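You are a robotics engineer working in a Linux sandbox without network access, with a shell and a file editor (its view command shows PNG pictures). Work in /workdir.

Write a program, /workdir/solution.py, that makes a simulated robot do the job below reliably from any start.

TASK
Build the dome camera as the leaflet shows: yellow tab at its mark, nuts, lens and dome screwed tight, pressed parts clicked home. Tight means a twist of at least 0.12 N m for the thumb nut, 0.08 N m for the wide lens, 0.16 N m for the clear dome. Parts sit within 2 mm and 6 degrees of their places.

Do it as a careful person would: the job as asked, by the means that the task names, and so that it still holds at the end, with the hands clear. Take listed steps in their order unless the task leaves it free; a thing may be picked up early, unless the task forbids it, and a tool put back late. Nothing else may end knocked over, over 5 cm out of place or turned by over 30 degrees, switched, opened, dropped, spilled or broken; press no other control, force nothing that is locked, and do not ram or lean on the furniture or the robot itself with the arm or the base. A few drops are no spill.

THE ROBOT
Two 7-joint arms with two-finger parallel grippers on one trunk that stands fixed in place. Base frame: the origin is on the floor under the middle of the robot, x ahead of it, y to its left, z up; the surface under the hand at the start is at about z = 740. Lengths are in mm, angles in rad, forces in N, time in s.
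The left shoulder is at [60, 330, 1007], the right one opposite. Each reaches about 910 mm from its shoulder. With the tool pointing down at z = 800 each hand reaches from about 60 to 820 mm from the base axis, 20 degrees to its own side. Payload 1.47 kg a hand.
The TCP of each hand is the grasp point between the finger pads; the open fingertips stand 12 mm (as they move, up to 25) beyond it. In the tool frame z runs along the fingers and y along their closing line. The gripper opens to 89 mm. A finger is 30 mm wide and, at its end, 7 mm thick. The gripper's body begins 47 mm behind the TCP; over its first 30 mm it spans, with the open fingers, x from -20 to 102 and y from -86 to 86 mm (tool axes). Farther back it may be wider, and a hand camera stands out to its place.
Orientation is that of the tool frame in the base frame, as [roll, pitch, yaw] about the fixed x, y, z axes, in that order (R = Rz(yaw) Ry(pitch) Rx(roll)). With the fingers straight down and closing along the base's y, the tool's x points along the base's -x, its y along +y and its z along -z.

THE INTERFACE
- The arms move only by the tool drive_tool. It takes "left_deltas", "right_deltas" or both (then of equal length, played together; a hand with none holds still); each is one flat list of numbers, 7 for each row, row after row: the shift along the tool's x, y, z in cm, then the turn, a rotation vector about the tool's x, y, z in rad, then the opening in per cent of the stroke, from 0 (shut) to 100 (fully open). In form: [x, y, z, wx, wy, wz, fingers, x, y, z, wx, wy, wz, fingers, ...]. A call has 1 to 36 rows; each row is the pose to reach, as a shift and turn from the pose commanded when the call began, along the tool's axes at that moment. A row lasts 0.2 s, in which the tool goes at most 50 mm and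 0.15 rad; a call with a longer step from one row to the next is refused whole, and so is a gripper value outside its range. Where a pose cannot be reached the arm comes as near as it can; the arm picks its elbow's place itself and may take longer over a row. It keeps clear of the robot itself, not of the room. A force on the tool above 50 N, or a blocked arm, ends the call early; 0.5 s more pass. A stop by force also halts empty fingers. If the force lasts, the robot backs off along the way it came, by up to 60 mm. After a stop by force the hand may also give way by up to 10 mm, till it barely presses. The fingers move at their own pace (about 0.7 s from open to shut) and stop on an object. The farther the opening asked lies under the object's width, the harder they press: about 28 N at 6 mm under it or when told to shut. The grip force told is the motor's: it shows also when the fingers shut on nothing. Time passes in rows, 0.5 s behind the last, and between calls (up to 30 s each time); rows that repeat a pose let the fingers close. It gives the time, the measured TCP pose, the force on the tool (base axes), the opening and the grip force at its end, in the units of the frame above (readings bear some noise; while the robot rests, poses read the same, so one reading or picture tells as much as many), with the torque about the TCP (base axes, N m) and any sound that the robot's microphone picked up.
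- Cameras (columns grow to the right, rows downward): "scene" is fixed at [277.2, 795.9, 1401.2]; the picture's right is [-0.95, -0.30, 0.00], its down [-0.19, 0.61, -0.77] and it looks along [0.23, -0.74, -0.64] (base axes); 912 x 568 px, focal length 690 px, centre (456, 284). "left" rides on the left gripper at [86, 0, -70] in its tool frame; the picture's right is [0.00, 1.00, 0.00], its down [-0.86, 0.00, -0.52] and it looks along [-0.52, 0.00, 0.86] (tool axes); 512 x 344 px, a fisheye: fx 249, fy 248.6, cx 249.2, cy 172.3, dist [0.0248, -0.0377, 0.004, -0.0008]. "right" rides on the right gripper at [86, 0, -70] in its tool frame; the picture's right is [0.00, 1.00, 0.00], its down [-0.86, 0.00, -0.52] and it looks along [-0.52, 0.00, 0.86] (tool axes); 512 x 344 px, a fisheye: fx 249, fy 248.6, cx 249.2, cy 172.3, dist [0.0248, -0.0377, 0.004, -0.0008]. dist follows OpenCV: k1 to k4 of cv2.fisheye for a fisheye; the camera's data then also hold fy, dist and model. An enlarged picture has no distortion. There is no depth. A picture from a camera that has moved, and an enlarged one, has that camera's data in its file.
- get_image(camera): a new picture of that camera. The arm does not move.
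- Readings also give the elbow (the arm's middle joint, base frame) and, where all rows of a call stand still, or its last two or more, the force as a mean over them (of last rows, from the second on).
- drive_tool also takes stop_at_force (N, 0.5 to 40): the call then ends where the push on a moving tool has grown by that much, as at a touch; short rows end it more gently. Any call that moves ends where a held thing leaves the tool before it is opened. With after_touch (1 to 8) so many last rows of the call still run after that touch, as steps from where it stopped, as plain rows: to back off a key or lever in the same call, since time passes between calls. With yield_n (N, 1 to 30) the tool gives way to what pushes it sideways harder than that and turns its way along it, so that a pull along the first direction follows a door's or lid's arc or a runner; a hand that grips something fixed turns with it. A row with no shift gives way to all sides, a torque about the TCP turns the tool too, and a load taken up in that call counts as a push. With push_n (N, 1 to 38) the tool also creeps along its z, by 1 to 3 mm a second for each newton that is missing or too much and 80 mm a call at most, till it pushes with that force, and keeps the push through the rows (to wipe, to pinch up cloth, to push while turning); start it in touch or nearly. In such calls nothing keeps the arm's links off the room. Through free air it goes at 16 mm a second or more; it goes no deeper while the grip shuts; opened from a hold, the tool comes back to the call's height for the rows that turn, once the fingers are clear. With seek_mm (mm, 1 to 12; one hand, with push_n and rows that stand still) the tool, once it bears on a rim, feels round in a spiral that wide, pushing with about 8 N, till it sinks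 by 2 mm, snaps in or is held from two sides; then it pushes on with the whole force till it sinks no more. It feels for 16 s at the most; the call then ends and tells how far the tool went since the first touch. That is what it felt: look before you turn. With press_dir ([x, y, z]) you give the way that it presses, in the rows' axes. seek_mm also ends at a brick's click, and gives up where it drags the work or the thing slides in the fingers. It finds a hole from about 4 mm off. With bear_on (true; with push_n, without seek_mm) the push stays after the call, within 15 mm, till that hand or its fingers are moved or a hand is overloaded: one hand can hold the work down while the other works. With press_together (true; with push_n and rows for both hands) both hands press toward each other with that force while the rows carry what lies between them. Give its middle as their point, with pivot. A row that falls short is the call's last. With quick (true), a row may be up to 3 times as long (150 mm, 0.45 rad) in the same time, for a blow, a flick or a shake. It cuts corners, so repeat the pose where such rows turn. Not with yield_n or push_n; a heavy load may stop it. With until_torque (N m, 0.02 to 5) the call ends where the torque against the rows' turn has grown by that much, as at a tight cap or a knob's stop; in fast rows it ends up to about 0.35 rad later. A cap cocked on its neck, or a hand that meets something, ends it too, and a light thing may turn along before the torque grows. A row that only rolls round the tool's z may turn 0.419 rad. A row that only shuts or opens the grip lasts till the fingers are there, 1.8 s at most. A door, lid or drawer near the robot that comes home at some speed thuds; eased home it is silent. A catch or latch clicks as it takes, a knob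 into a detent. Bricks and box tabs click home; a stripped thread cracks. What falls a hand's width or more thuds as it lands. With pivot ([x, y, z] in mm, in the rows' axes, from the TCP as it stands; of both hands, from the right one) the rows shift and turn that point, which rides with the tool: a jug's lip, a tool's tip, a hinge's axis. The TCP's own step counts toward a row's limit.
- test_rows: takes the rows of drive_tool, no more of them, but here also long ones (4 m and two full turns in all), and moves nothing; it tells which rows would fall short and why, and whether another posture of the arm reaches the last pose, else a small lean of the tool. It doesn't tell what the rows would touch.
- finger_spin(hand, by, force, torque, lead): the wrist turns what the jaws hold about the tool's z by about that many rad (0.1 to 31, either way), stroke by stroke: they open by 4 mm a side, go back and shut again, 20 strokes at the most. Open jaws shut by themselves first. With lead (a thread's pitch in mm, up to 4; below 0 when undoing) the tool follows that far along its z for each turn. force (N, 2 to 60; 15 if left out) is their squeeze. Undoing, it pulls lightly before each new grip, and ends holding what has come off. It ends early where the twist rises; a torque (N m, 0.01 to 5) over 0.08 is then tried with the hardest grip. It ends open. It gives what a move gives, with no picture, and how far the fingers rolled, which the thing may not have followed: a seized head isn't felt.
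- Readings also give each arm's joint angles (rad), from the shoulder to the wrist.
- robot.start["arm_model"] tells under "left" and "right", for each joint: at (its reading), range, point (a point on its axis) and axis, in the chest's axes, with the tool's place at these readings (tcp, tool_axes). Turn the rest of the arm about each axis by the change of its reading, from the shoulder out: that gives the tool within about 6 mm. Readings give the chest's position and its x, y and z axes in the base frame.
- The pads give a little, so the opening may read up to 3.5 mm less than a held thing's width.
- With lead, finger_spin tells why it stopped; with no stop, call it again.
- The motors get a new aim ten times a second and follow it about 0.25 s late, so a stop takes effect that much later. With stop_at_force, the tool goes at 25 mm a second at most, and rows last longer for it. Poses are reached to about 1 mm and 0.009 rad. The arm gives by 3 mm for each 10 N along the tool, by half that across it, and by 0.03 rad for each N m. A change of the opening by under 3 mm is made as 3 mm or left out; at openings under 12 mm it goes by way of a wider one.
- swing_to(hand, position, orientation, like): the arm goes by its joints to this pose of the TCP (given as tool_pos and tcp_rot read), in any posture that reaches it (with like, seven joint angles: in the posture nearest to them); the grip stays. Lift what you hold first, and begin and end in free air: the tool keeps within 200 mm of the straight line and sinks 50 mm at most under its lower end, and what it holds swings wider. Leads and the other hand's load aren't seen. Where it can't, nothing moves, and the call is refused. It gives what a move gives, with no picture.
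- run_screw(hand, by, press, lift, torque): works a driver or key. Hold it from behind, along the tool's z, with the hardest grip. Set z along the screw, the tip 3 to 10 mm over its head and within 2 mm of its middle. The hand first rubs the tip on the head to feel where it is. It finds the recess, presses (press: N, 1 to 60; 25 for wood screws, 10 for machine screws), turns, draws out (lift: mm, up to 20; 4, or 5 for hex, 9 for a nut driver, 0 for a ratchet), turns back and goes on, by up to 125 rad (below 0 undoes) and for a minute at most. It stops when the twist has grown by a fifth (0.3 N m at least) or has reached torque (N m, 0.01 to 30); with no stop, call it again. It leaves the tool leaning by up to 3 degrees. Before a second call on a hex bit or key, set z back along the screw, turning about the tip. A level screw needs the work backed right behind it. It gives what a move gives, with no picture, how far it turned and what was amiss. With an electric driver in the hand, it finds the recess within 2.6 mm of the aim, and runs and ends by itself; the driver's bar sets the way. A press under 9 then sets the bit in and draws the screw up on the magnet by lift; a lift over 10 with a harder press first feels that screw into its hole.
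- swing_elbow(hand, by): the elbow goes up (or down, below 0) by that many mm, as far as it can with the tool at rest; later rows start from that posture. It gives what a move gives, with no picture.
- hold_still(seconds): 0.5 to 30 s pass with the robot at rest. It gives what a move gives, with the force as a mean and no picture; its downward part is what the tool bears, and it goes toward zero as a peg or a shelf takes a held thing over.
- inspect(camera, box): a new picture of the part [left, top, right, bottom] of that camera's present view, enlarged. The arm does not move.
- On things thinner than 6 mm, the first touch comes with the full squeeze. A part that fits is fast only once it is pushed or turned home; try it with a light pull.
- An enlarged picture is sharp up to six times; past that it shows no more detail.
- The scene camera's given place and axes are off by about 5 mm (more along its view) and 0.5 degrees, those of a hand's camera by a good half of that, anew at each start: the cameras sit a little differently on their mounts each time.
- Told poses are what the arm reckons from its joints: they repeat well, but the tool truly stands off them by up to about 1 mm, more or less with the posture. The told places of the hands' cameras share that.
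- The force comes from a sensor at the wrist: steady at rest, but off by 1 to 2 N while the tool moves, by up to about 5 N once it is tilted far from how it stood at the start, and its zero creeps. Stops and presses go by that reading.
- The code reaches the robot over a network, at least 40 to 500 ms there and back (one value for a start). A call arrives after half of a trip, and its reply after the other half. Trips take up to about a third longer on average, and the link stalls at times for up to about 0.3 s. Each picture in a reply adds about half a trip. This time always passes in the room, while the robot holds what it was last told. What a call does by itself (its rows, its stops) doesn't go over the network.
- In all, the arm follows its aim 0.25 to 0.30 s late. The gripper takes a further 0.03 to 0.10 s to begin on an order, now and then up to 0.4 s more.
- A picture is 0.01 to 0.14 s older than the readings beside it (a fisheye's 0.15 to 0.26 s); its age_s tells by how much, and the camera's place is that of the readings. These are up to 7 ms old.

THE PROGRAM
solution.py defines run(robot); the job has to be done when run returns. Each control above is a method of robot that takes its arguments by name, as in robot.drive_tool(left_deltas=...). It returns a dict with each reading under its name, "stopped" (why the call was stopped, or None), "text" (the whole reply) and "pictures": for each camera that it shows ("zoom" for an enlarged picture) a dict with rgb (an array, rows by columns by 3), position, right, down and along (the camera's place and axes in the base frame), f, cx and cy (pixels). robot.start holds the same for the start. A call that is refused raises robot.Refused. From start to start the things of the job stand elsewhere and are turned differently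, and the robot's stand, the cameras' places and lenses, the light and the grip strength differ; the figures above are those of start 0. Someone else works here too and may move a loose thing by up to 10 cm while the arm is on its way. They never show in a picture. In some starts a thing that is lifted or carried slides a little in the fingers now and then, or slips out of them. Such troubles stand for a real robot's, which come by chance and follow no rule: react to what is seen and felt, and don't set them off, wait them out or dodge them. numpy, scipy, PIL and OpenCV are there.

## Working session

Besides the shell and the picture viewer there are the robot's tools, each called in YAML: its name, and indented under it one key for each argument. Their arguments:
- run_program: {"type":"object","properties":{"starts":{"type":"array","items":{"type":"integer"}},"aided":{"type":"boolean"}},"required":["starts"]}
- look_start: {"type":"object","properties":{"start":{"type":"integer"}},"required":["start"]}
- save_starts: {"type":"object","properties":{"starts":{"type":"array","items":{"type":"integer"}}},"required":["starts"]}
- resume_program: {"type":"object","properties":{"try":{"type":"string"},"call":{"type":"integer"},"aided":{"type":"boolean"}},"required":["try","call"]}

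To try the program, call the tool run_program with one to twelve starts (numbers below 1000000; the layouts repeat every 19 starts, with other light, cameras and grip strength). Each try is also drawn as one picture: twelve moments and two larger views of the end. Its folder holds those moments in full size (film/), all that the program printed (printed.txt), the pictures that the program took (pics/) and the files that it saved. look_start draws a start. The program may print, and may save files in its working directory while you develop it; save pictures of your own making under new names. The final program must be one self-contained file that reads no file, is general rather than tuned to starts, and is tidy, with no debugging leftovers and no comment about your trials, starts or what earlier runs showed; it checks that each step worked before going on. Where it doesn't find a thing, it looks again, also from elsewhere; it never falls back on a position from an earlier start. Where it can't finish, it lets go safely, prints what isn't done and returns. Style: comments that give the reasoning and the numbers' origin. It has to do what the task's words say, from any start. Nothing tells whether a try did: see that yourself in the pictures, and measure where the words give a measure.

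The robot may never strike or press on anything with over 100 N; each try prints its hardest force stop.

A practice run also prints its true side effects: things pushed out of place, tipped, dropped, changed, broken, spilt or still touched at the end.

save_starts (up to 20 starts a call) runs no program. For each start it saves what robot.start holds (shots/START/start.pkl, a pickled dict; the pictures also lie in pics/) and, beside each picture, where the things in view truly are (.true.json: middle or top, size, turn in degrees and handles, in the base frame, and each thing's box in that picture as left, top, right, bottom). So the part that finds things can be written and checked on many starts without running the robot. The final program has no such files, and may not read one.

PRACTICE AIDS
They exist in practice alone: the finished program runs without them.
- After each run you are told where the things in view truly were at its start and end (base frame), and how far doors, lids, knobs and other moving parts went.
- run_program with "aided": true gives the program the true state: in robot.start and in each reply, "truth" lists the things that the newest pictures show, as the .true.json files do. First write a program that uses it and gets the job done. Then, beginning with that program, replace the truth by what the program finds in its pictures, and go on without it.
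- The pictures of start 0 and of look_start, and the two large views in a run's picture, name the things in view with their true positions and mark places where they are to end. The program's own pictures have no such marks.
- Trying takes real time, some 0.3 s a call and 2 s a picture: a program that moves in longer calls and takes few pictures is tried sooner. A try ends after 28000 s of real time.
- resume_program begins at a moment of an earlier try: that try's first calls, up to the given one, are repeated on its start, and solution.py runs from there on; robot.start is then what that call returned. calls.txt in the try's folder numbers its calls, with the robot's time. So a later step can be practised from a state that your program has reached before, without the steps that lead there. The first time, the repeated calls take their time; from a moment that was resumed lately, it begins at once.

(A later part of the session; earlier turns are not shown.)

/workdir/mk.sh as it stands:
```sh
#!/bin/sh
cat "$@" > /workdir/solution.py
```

View /workdir/tmp/m.png

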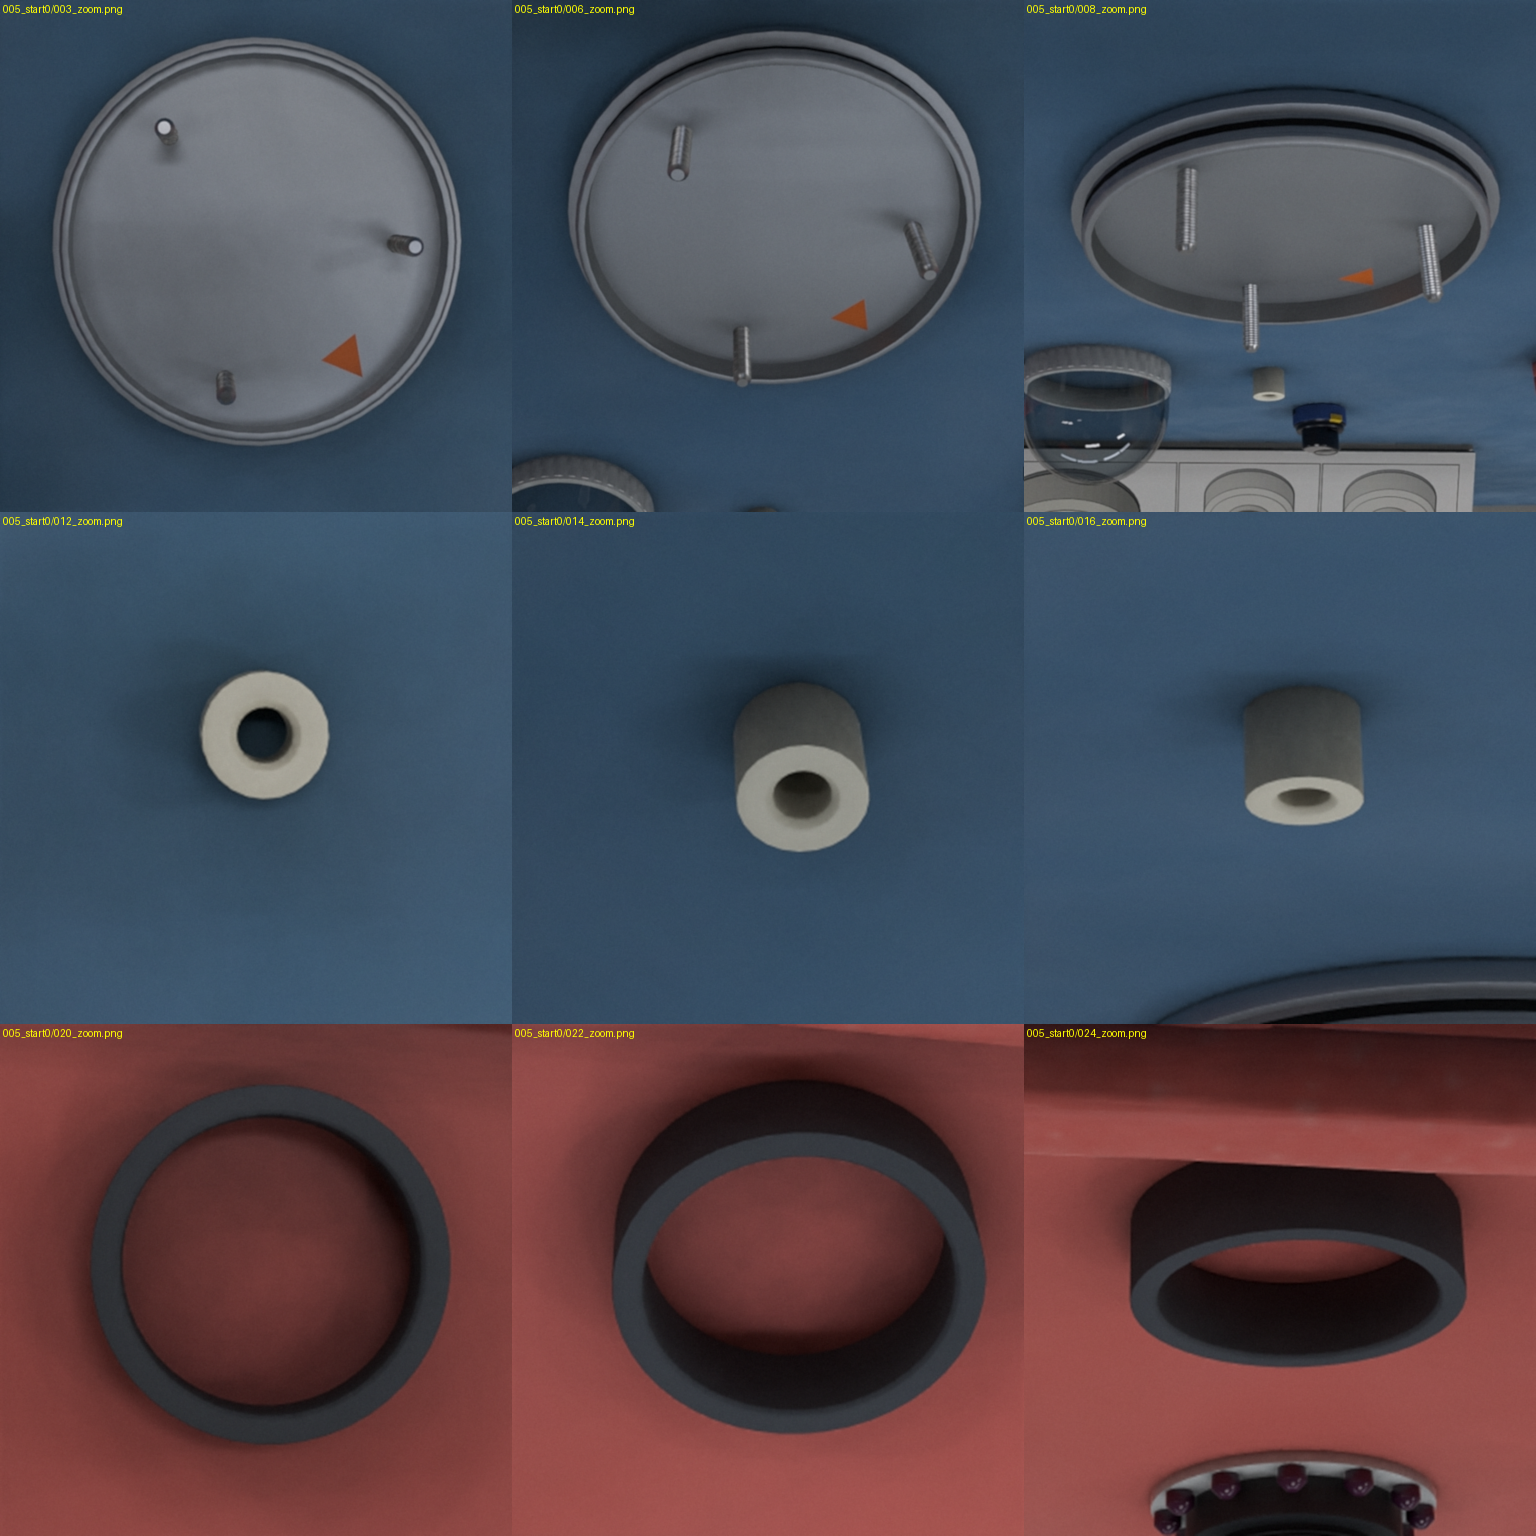

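View /workdir/tmp/m2.png

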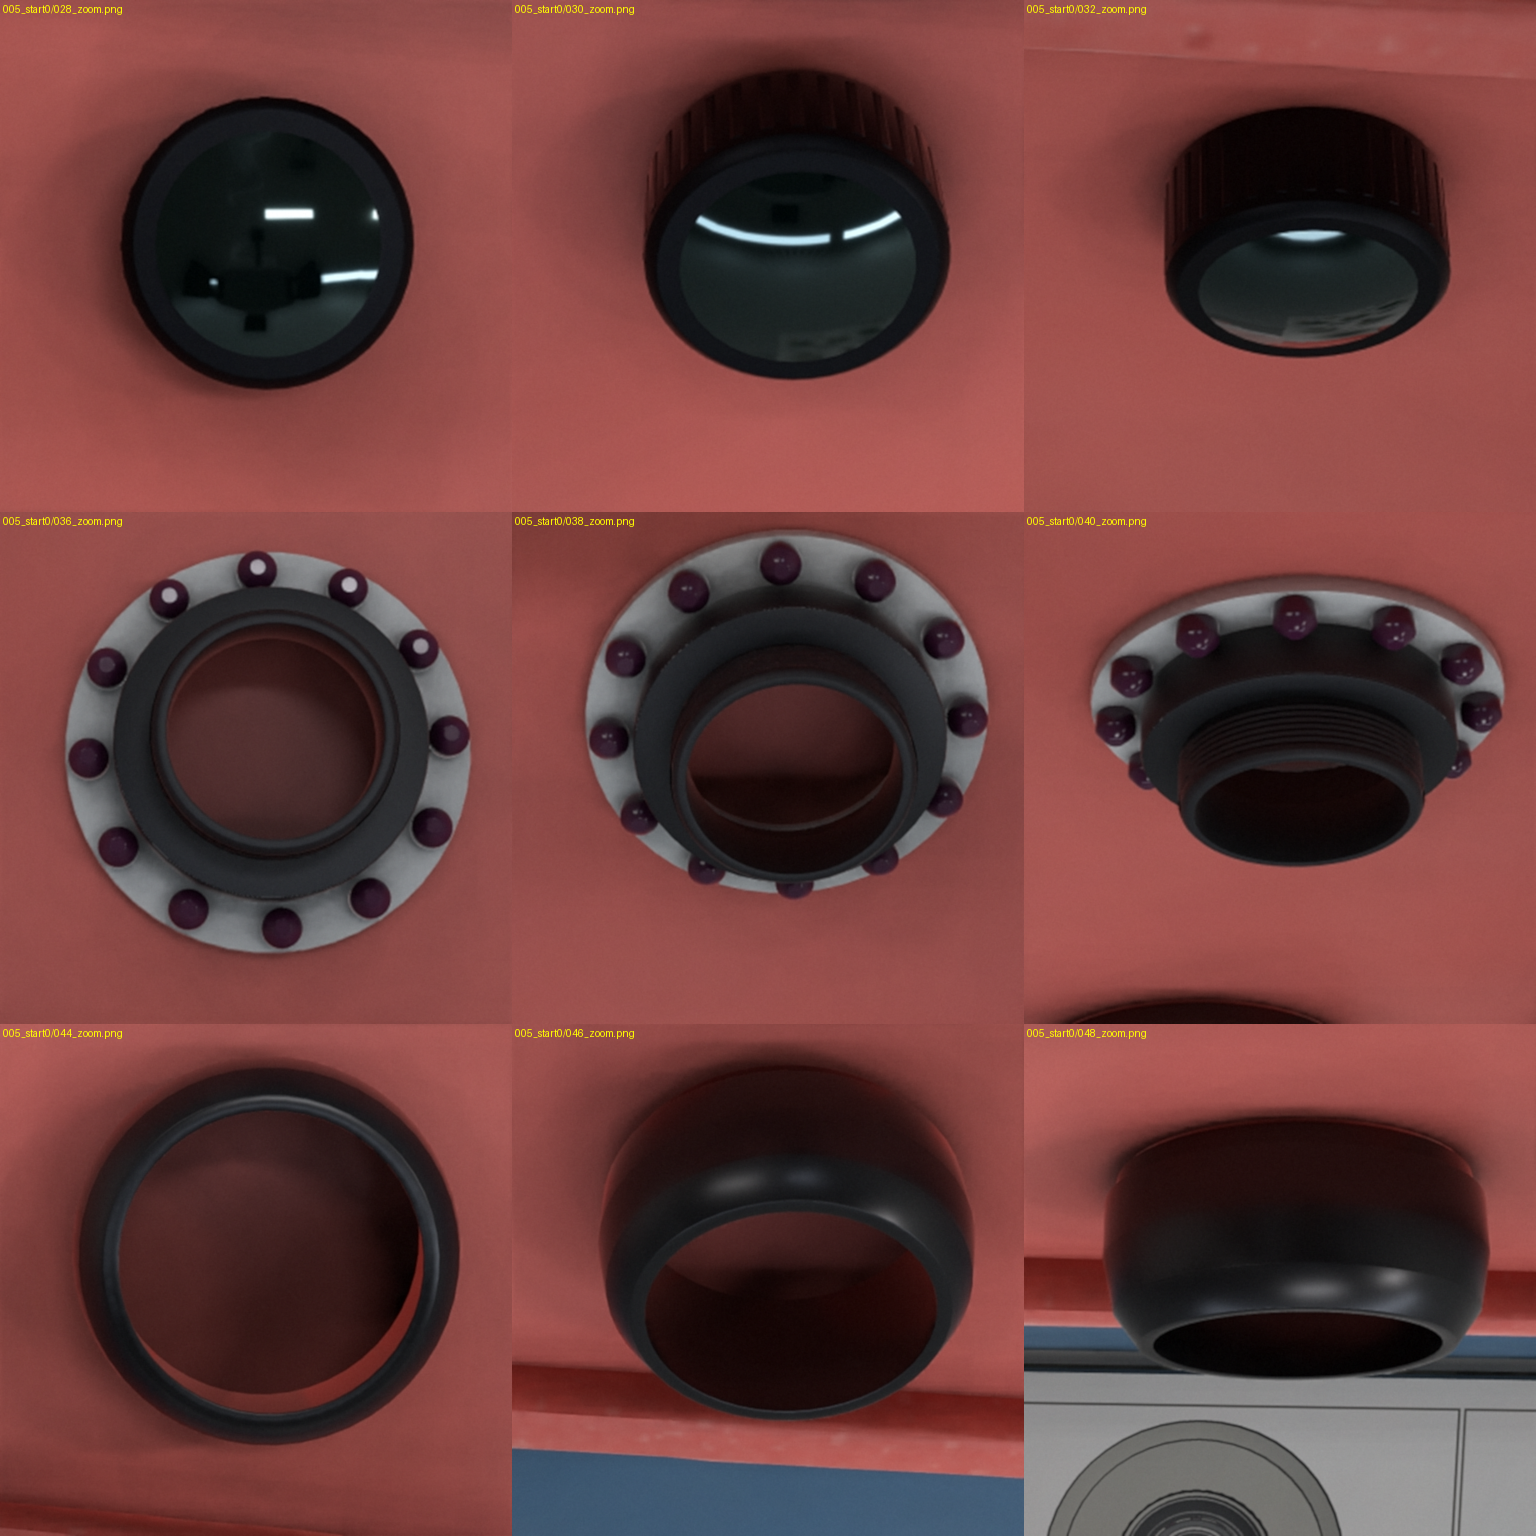

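View /workdir/tmp/m3.png

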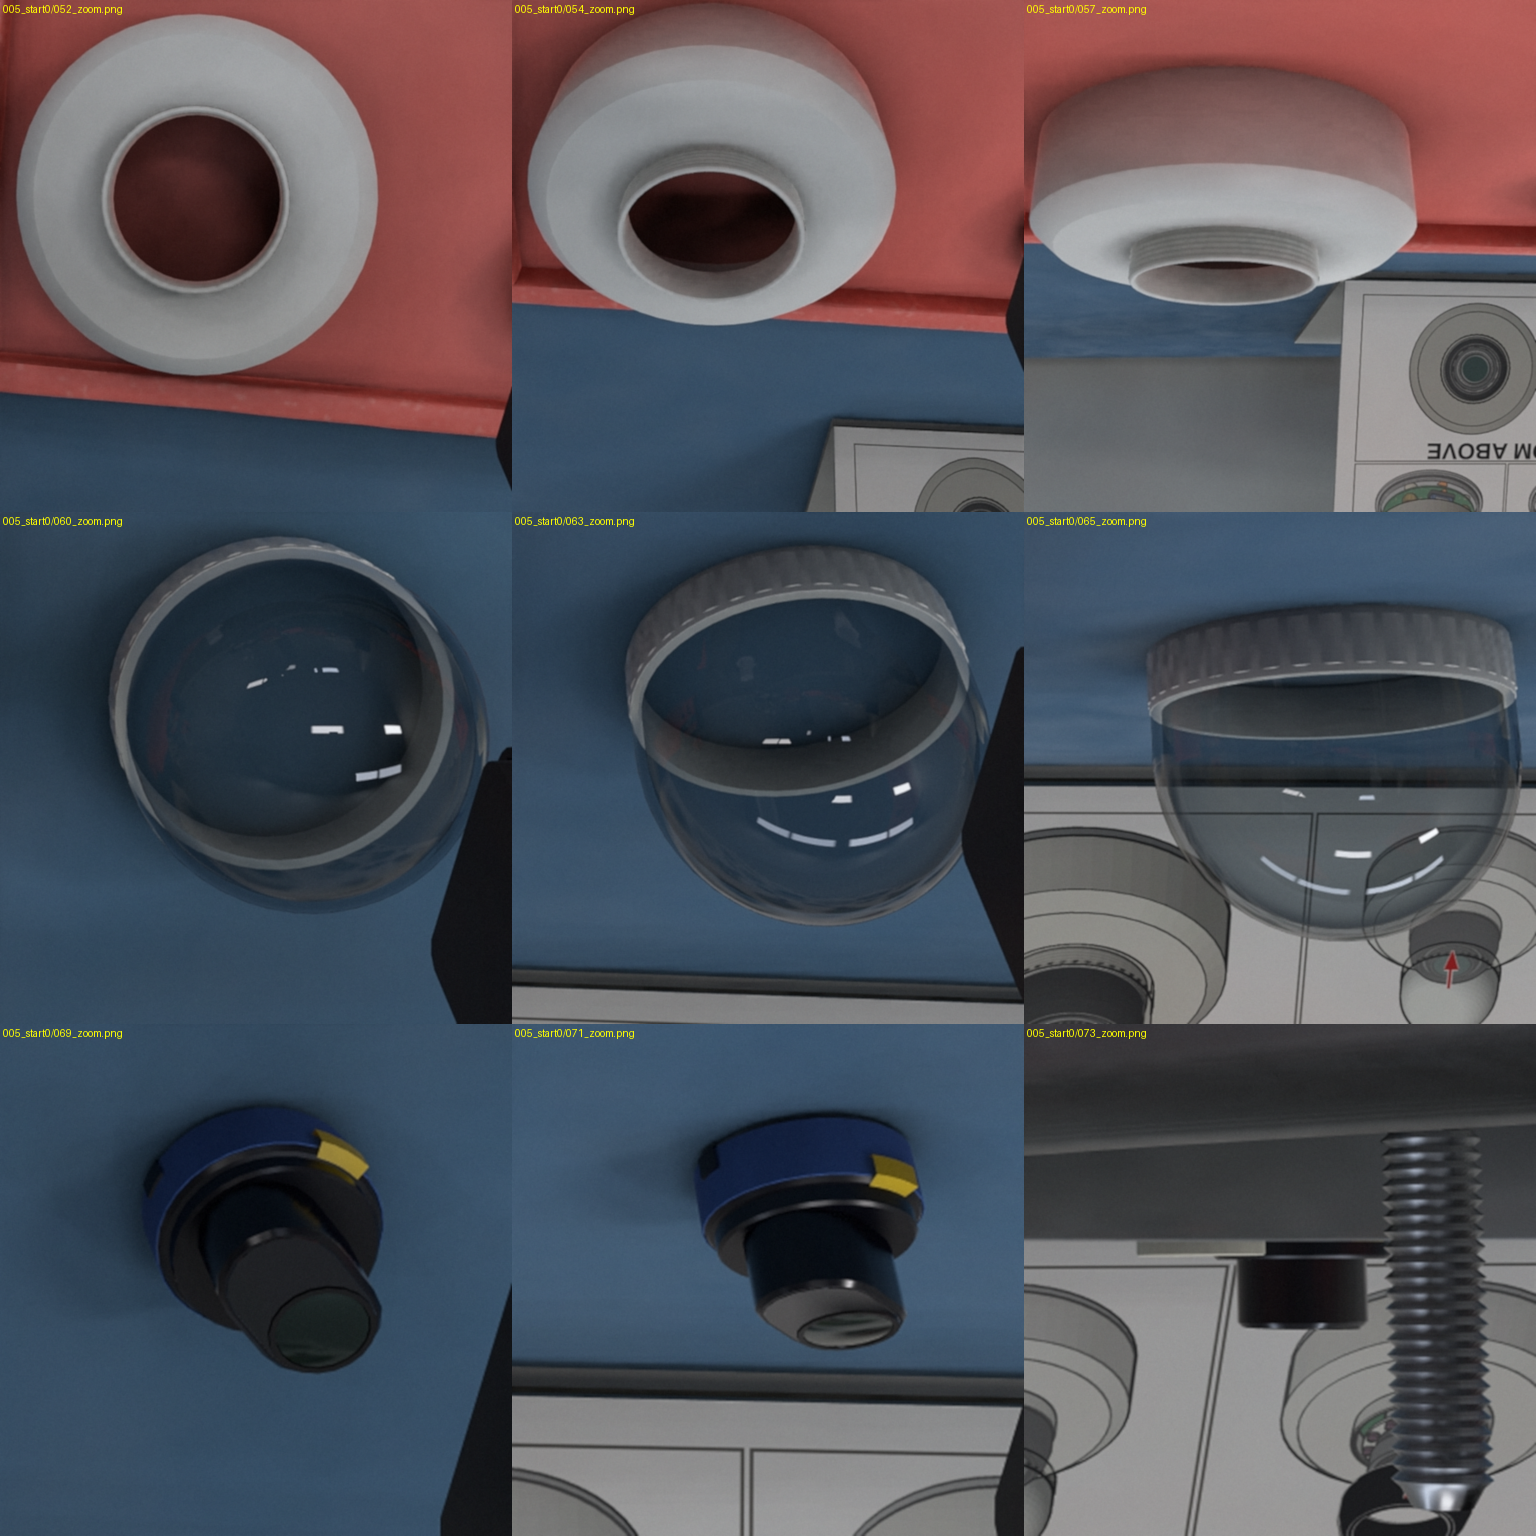

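View /workdir/tmp/m4.png

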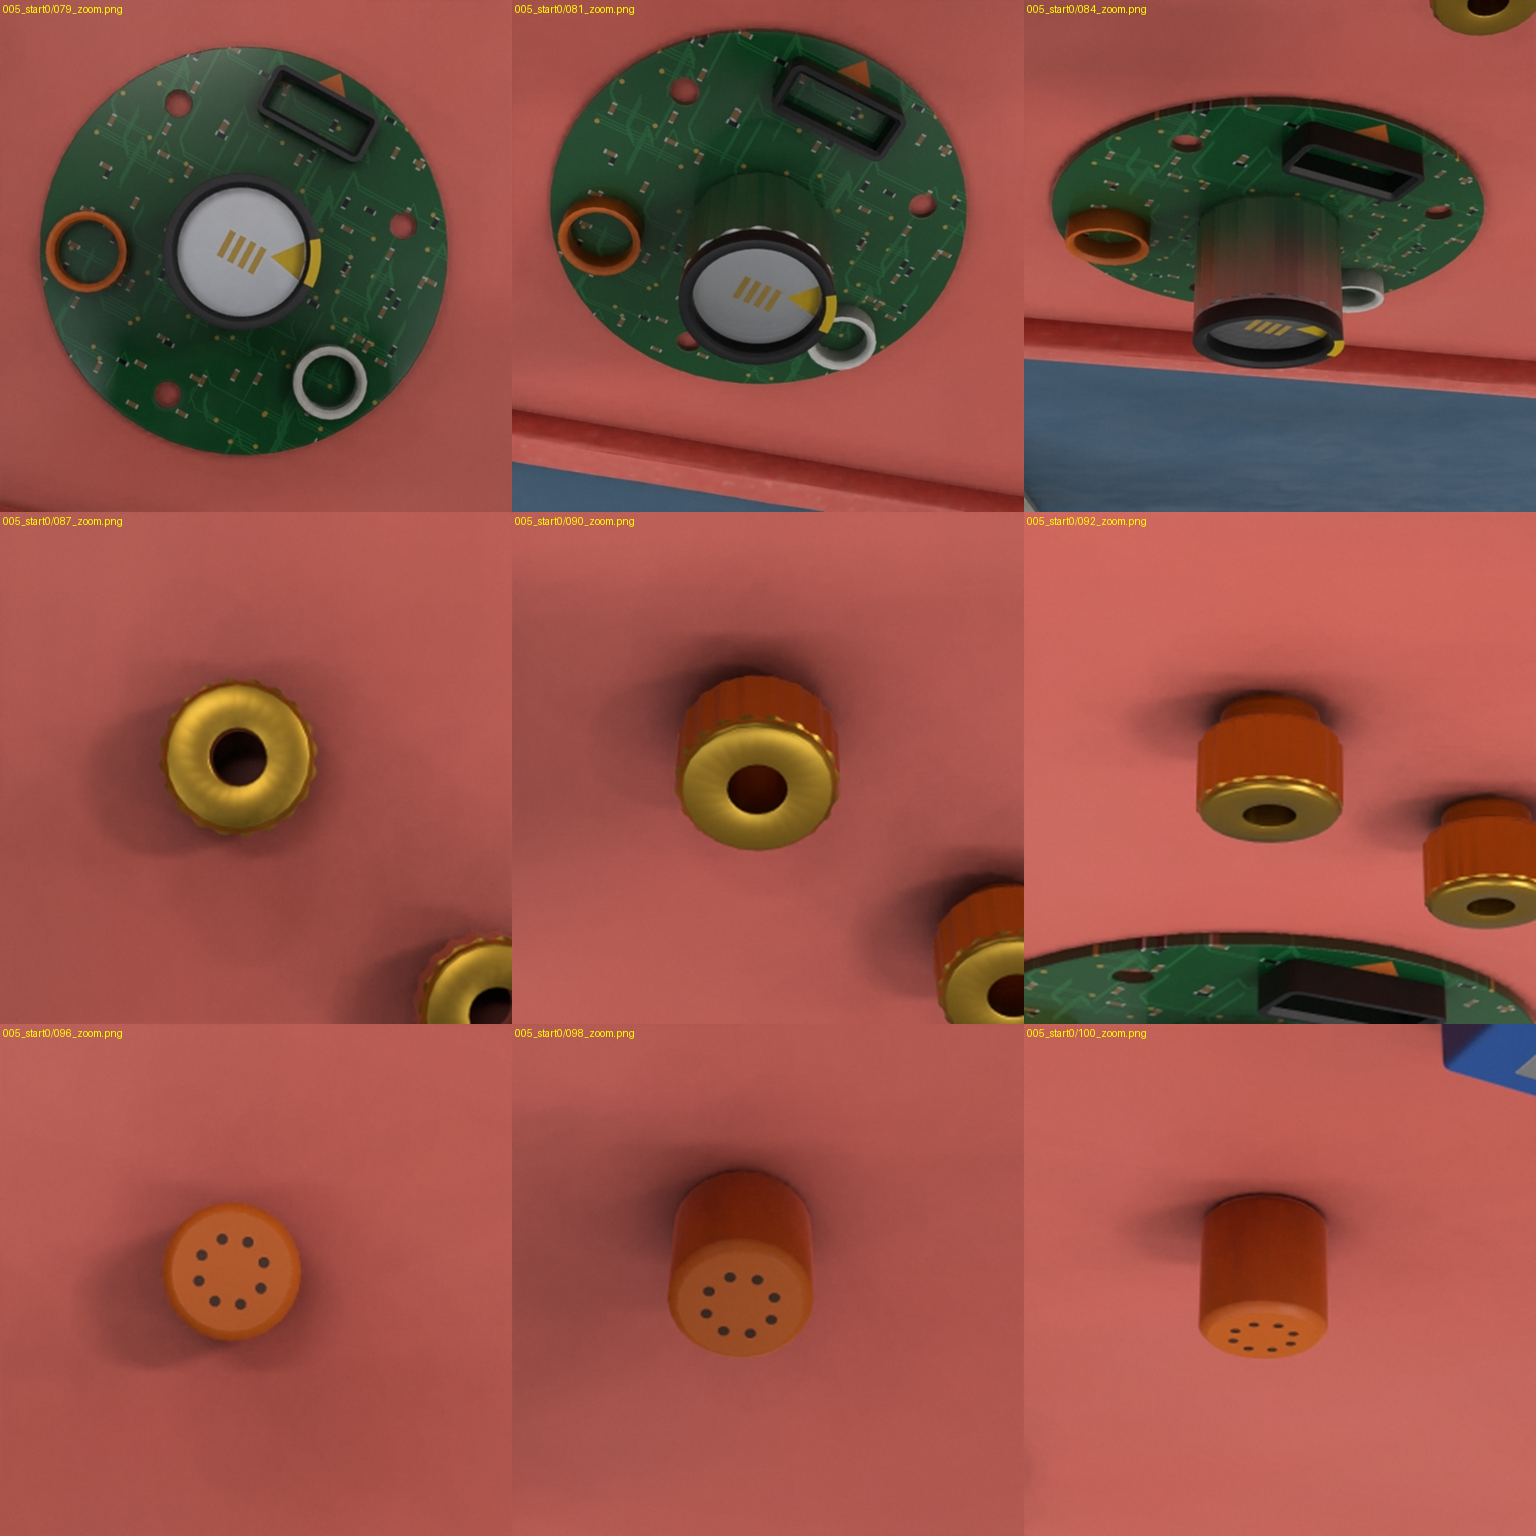

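View /workdir/tmp/m5.png

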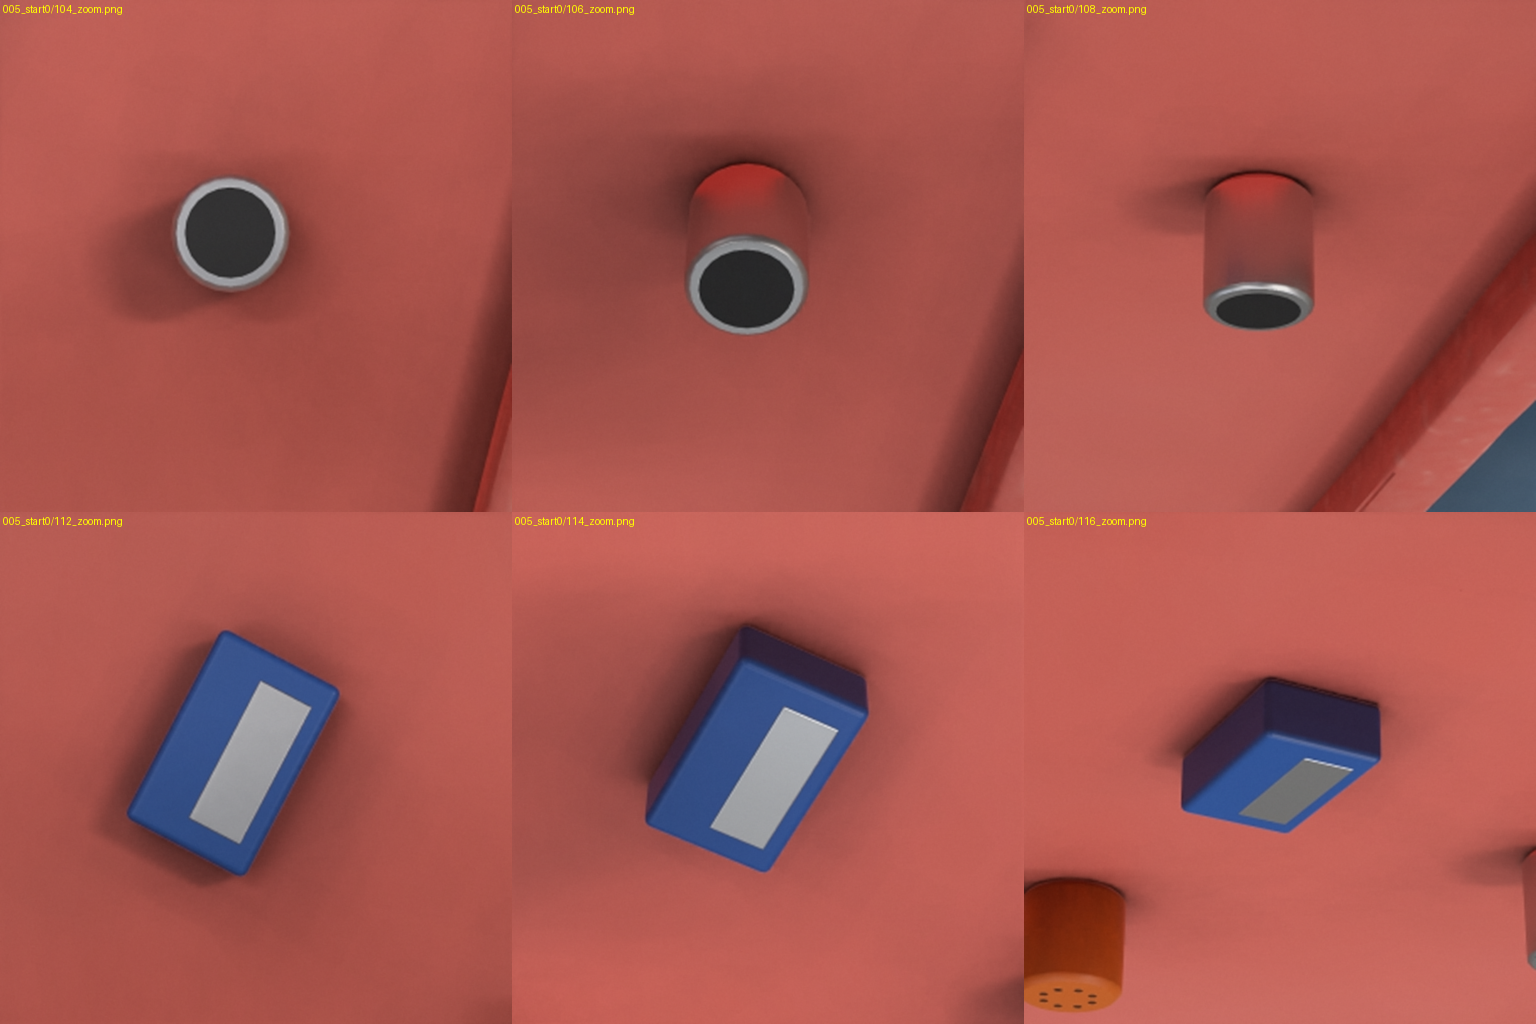

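```bash
cd /workdir; d=$(ls -d runs/* | tail -1); cut -c1-110 $d/printed.txt | grep -v times; grep -o "'name': '[a-z ]*'" $d/printed.txt | sort | uniq -c
```

```text
base [565.91  42.   847.34] [557.8, 33.0, 856.9]
base [502.72  42.   836.81] [495.4, 32.3, 845.2]
base [444.88  42.   826.77] [438.8, 32.3, 834.2]
sleeve [427.91  10.   842.34] [420.1, 0.4, 849.4]
sleeve [364.72  10.   831.81] [358.2, 1.7, 837.9]
sleeve [306.88  10.   821.77] [300.7, 0.6, 825.6]
seal [ 455.91 -163.    850.34] [448.8, -172.5, 857.8]
seal [ 392.72 -163.    839.81] [385.5, -171.9, 846.0]
seal [ 334.88 -163.    829.77] [327.5, -172.4, 834.2]
lens [ 449.91 -251.    851.34] [442.6, -260.9, 859.4]
lens [ 386.72 -251.    840.81] [379.4, -259.8, 846.8]
lens [ 328.88 -251.    830.77] [340.1, -260.2, 839.2]
ir [ 552.91 -159.    852.34] [564.6, -168.4, 826.8]
ir [ 489.72 -159.    841.81] [501.2, -168.4, 826.7]
ir [ 431.88 -159.    831.77] [442.1, -168.0, 825.5]
liner [ 663.91 -170.    857.34] [640.0, -177.3, 828.1]
liner [ 600.72 -170.    846.81] [577.5, -177.7, 816.7]
liner [ 542.88 -170.    836.77] [520.5, -177.3, 806.5]
housing [ 641.91 -290.    907.34] [619.0, -297.8, 878.6]
housing [ 557.26 -290.    888.18] [534.4, -297.5, 857.5]
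housing [ 483.08 -290.    865.07] [459.9, -297.2, 833.6]
dome [696.91 -35.   852.34] [645.3, -75.9, 835.2]
dome [633.72 -35.   841.81] [584.5, -76.1, 815.2]
dome [575.88 -35.   831.77] [528.8, -75.8, 796.1]
night [761.91  67.   847.34] [666.8, 2.6, 845.0]
night [698.72  67.   836.81] [612.2, 3.1, 812.0]
night [640.88  67.   826.77] [562.8, 1.8, 779.9]
board [639.91 287.   852.34] [639.1, 286.9, 851.1]
board [576.72 287.   841.81] [576.1, 287.0, 842.0]
board [518.88 287.   831.77] [518.0, 286.8, 831.5]
nut [526.91 292.   851.34] [526.0, 292.4, 850.8]
nut [463.72 292.   840.81] [462.9, 292.3, 841.0]
nut [405.88 292.   830.77] [405.7, 291.9, 831.2]
capsule [567.91 372.   852.34] [567.5, 371.8, 853.0]
capsule [504.72 372.   841.81] [504.5, 372.4, 842.0]
capsule [446.88 372.   831.77] [445.9, 371.9, 831.9]
mic [553.91 436.   852.34] [553.7, 436.0, 852.2]
mic [490.72 436.   841.81] [490.6, 436.0, 842.3]
mic [432.88 436.   831.77] [432.9, 434.9, 832.0]
card [518.91 399.   848.34] [518.9, 398.7, 848.4]
card [455.72 399.   837.81] [456.0, 398.9, 838.4]
card [397.88 399.   827.77] [397.2, 398.9, 828.4]
     42 'name': 'dome liner'
```

View /workdir/runs/005_start0/film.png

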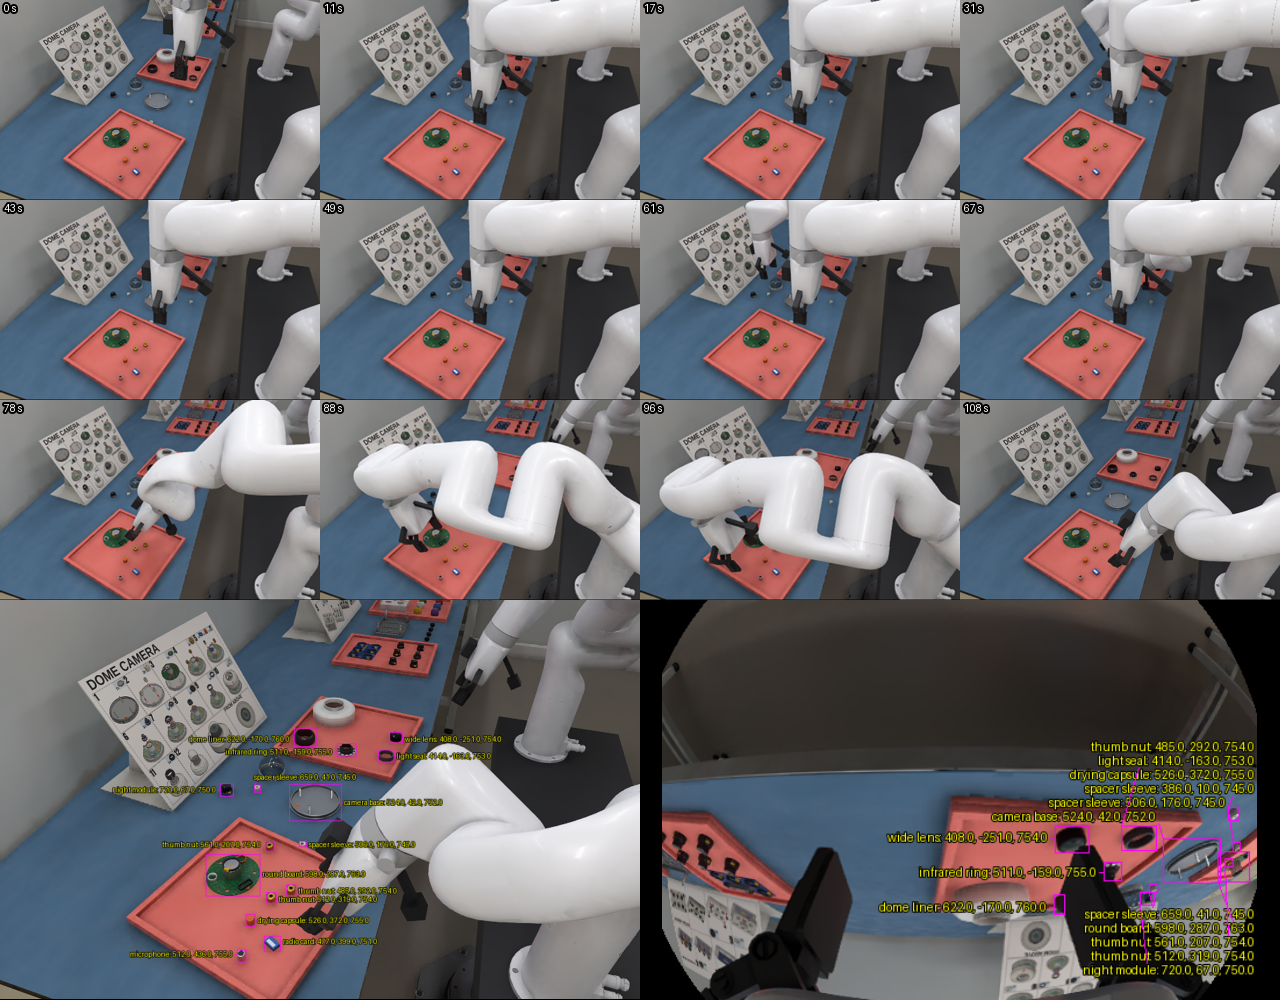

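```bash
cd /workdir; cat > dev.py <<'EOF'
import numpy as np, cv2, math, time, os, pickle
from scipy.spatial.transform import Rotation as Rot
from PIL import Image
np.set_printoptions(precision=2, suppress=True, linewidth=150)
DOWN = np.diag([-1.,1.,-1.])
CAMP = np.array([86.,0,-70])
def Rz(a): return Rot.from_euler('z',a).as_matrix()
def Ry(a): return Rot.from_euler('y',a).as_matrix()
def Rx(a): return Rot.from_euler('x',a).as_matrix()
def project(p, X):
    X=np.atleast_2d(X)-p['position']
    x,y,z=X@p['right'],X@p['down'],X@p['along']
    if p.get('model')=='fisheye':
        r=np.hypot(x,y); th=np.arctan2(r,z); k=p['dist']
        td=th*(1+k[0]*th**2+k[1]*th**4+k[2]*th**6+k[3]*th**8)
        s=td/np.maximum(r,1e-9)
        return np.stack([p['cx']+p['f']*x*s,p['cy']+p['fy']*y*s],1)
    return np.stack([p['cx']+p['f']*x/z,p['cy']+p['f']*y/z],1)
LOG=[]
class Arm:
    def __init__(s, robot, name):
        s.r=robot; s.n=name; s.last=robot.start
        if name+'_tool_pos' not in s.last or name not in robot.start.get('pictures',{}):
            s.last=robot.hold_still(seconds=0.5); s.pic0=dict(robot.get_image(camera=name)['pictures'][name])
        else: s.pic0=dict(robot.start['pictures'][name])
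        s.g=min(100,100*s.last[name+'_finger_gap']/88.7)
        if s.last[name+'_gripper_force']>5: s.g=0
        s.p0,s.R0=s.p,s.R
    @property
    def p(s): return np.array(s.last[s.n+'_tool_pos'])
    @property
    def R(s): return Rot.from_euler('xyz',s.last[s.n+'_tcp_rot']).as_matrix()
    @property
    def F(s): return np.array(s.last[s.n+'_ft_force'])
    @property
    def T(s): return np.array(s.last[s.n+'_torque'])
    @property
    def gap(s): return s.last[s.n+'_finger_gap']
    def show(s,tag=''):
        r=s.last
        extra=[l for l in r['text'].split('\n') if not l.startswith(('left_','right_','chest','clock','left joints','right joints'))]
        print(tag,r['clock'],s.p,r[s.n+'_tcp_rot'],'F',s.F,'T',s.T,'gap',s.gap,r[s.n+'_gripper_force'],'|',r['stopped'],extra)
    def rows(s,rows,**kw):
        s.last=s.r.drive_tool(**{s.n+'_deltas':[float(x) for r in rows for x in r]},**kw)
        return s.last
    def go(s,p=None,R=None,g=None,step=40,hold=0,**kw):
        p=s.p if p is None else np.array(p,float); R=s.R if R is None else R
        g=s.g if g is None else g
        d=s.R.T@(p-s.p); w=Rot.from_matrix(s.R.T@R).as_rotvec()
        n=max(1,int(math.ceil(max(np.linalg.norm(d)/step,np.linalg.norm(w)/0.14))))
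        rows=[list(d*i/n/10)+list(w*i/n)+[g] for i in list(range(1,n+1))+[n]*hold]
        s.g=g
        return s.rows(rows,**kw)
    def to(s,p,R,g=None,tol=0.25,**kw):
        s.go(p,R,g,**kw)
        for i in range(3):
            if np.linalg.norm(s.p-p)<tol: break
            s.go(p,R)
    def grip(s,mm):
        s.g=min(100,mm/0.887); return s.rows([[0]*6+[s.g]])
    def down(s,mm,step=5,**kw):
        d=s.R.T@np.array([0,0,-mm]); n=max(1,int(math.ceil(abs(mm)/step)))
        return s.rows([list(d*i/n/10)+[0,0,0,s.g] for i in range(1,n+1)],**kw)
    def cam(s):
        pic=dict(s.pic0); T=s.R@s.R0.T
        for k in ['right','down','along']: pic[k]=T@pic[k]
        pic['position']=s.p+T@(pic['position']-s.p0); return pic
    def zoom(s,X,rad,tag=''):
        pic=s.cam()
        c=project(pic,X)[0]; h=max(rad*249/np.linalg.norm(np.array(X)-pic['position']),30)
        b=[int(max(0,c[0]-h)),int(max(0,c[1]-h)),int(min(512,c[0]+h)),int(min(344,c[1]+h))]
        z=s.r.inspect(camera=s.n,box=b)['pictures']['zoom']
        LOG.append(dict(tag=tag,hand=s.n,p=s.p,R=s.R,gap=s.gap,pic=z,box=b,q=s.last[s.n+'_joint angles']))
        return z
def save():
    pickle.dump(LOG,open('log.pkl','wb'))
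def truth(robot,name):
    return [t for t in robot.start['truth'] if t['name']==name]
EOF
cat > e1.py <<'EOF'
def run(robot):
    print(os.getcwd(), os.path.exists('/workdir/dev.py'))
    L=Arm(robot,'left');Rr=Arm(robot,'right')
    Rr.go([400,-330,950],DOWN)
    B=np.array([524,42,750.])
    for a,sg in [(L,1),(Rr,-1)]:
        a.go([524,42,900],DOWN); a.show('arrive')
        for z,yaw in [(900,0),(840,0),(840,1.05),(840,2.1),(840,3.1),(900,3.1),(900,1.6),(800,1.6),(800,0)]:
            P=np.array([524,42,z]);R=Rz(sg*yaw)@DOWN
            for i in range(3):
                a.go(P,R); a.show('  '+str(i))
            a.zoom(B,62,'base')
        a.to([400,100*sg,830],DOWN)
        for g in [88.7,60,40,20,10,0]:
            a.grip(g); a.show('grip')
            a.zoom(a.p+a.R@[0,0,10],max(g/2+15,25),'fingers')
        for g in [0,14,30,50,70,88.7]:
            a.to([400,100*sg if sg>0 else -60,775],DOWN)
            a.grip(g)
            a.down(30,step=2,stop_at_force=3); a.show('touch')
            a.last=robot.hold_still(seconds=0.5); a.show('   still')
        a.go([400,100*sg,900],DOWN,100)
        a.go([400,330*sg,950],DOWN)
    # side views of the left fingers from the right camera
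    L.to([450,60,900],DOWN)
    R=Rz(-np.pi/2)@Ry(-0.9)@DOWN
    Rr.go([450,-250,950],Rz(0.3)@DOWN); Rr.show()
    R=Rx(0.75)@Rz(0.3)@DOWN
    save()
EOF
./mk.sh dev.py e1.py
```

```text
(no output)
```

run_program:
  starts: [0]

```text
start 0: the program ran to its end; ended at 195 s after 196 calls; force stops 0; side effects: none; picture: runs/006_start0/film.png
truly, at the start (base frame, mm): camera base middle [524.0, 42.0, 752.0], turned 129.0 degrees; spacer sleeve middle [506.0, 176.0, 745.0], turned 43.0 degrees; spacer sleeve middle [659.0, 41.0, 745.0], turned -25.0 degrees; spacer sleeve middle [386.0, 10.0, 745.0], turned 13.0 degrees; round board middle [598.0, 287.0, 763.0], turned -118.0 degrees; drying capsule middle [526.0, 372.0, 755.0], turned -29.0 degrees; light seal middle [414.0, -163.0, 753.0], turned 93.0 degrees; dome liner middle [622.0, -170.0, 760.0], turned 62.0 degrees; thumb nut middle [561.0, 207.0, 754.0], turned -130.0 degrees; thumb nut middle [485.0, 292.0, 754.0], turned -104.0 degrees; thumb nut middle [512.0, 319.0, 754.0], turned 47.0 degrees; microphone middle [512.0, 436.0, 755.0], turned 136.0 degrees; radio card middle [477.0, 399.0, 751.0], turned 153.0 degrees; night module middle [720.0, 67.0, 750.0], turned -51.0 degrees; infrared ring middle [511.0, -159.0, 755.0], turned 153.0 degrees; wide lens middle [408.0, -251.0, 754.0], turned -1.0 degrees
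truly, at the end (base frame, mm): camera base middle [524.0, 42.0, 752.0], turned 129.0 degrees; spacer sleeve middle [506.0, 176.0, 745.0], turned 43.0 degrees; spacer sleeve middle [659.0, 41.0, 745.0], turned -25.0 degrees; spacer sleeve middle [386.0, 10.0, 745.0], turned 13.0 degrees; round board middle [598.0, 287.0, 763.0], turned -118.0 degrees; drying capsule middle [526.0, 372.0, 755.0], turned -29.0 degrees; light seal middle [412.0, -181.0, 753.0], turned 96.0 degrees; dome liner middle [619.0, -178.0, 760.0], turned 65.0 degrees; thumb nut middle [561.0, 207.0, 754.0], turned -130.0 degrees; thumb nut middle [485.0, 292.0, 754.0], turned -104.0 degrees; thumb nut middle [512.0, 319.0, 754.0], turned 47.0 degrees; microphone middle [512.0, 436.0, 755.0], turned 136.0 degrees; radio card middle [477.0, 399.0, 751.0], turned 153.0 degrees; night module middle [720.0, 67.0, 750.0], turned -51.0 degrees; infrared ring middle [509.0, -172.0, 755.0], turned 156.0 degrees; wide lens middle [410.0, -269.0, 754.0], turned 2.0 degrees
s line, as far along as the tool got"]
   still 156.8 [400.1 -59.5 774.5] [3.14, 0.003, -3.142] F [0.3 0.  0.3] T [0.03 0.03 0.  ] gap 14.1 0.1 | None []
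touch 162.3 [400.3 -59.1 773.9] [3.141, -0.006, 3.14] F [-0.1 -0.2  0.2] T [-0.01  0.02  0.  ] gap 30.0 0.1 | stopped in row 3 (right hand): the force on the tool changed by as much as was asked; the commanded pose now lies on the row's line, as far along as the tool got ["stopped in row 3 (right hand): the force on the tool changed by as much as was asked; the commanded pose now lies on the row's line, as far along as the tool got"]
   still 163.3 [400.3 -58.9 774. ] [3.141, -0.006, -3.142] F [ 0.1  0.  -0.3] T [0.   0.01 0.01] gap 30.0 0.1 | None []
touch 169.2 [400.6 -59.4 772.2] [-3.14, -0.005, 3.14] F [ 0.1 -0.2  0.4] T [0.02 0.01 0.  ] gap 50.0 0.0 | stopped in row 5 (right hand): the force on the tool changed by as much as was asked; the commanded pose now lies on the row's line, as far along as the tool got ["stopped in row 5 (right hand): the force on the tool changed by as much as was asked; the commanded pose now lies on the row's line, as far along as the tool got"]
   still 170.2 [400.5 -59.3 772.3] [-3.141, -0.005, 3.141] F [ 0.1 -0.3  0.1] T [0.02 0.02 0.  ] gap 50.0 0.3 | None []
touch 175.9 [400.  -59.8 775.7] [-3.14, -0.005, -3.141] F [-0.3 -0.4  0.7] T [-0.02  0.   -0.02] gap 69.9 0.3 | stopped in row 3 (right hand): the force on the tool changed by as much as was asked; the commanded pose now lies on the row's line, as far along as the tool got ["stopped in row 3 (right hand): the force on the tool changed by as much as was asked; the commanded pose now lies on the row's line, as far along as the tool got"]
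   still 177.0 [400.  -59.9 775.8] [3.142, -0.005, -3.141] F [ 0.  -0.1  0. ] T [0.01 0.   0.  ] gap 69.9 0.6 | None []
touch 183.2 [399.4 -60.7 769.6] [3.138, 0.0, 3.141] F [-0.2 -0.1  0.2] T [-0.01  0.01 -0.01] gap 88.7 0.1 | stopped in row 4 (right hand): the force on the tool changed by as much as was asked; the commanded pose now lies on the row's line, as far along as the tool got ["stopped in row 4 (right hand): the force on the tool changed by as much as was asked; the commanded pose now lies on the row's line, as far along as the tool got"]
   still 184.2 [399.5 -60.6 769.7] [3.136, 0.0, -3.14] F [-0.1  0.1 -0.1] T [-0.01 -0.01  0.  ] gap 88.7 0.1 | None []
 195.1 [ 450.3 -250.2  949.9] [-3.138, 0.003, -2.843] F [ 0.1  0.  -0.3] T [ 0.01  0.02 -0.01] gap 88.7 0.2 | None []
```

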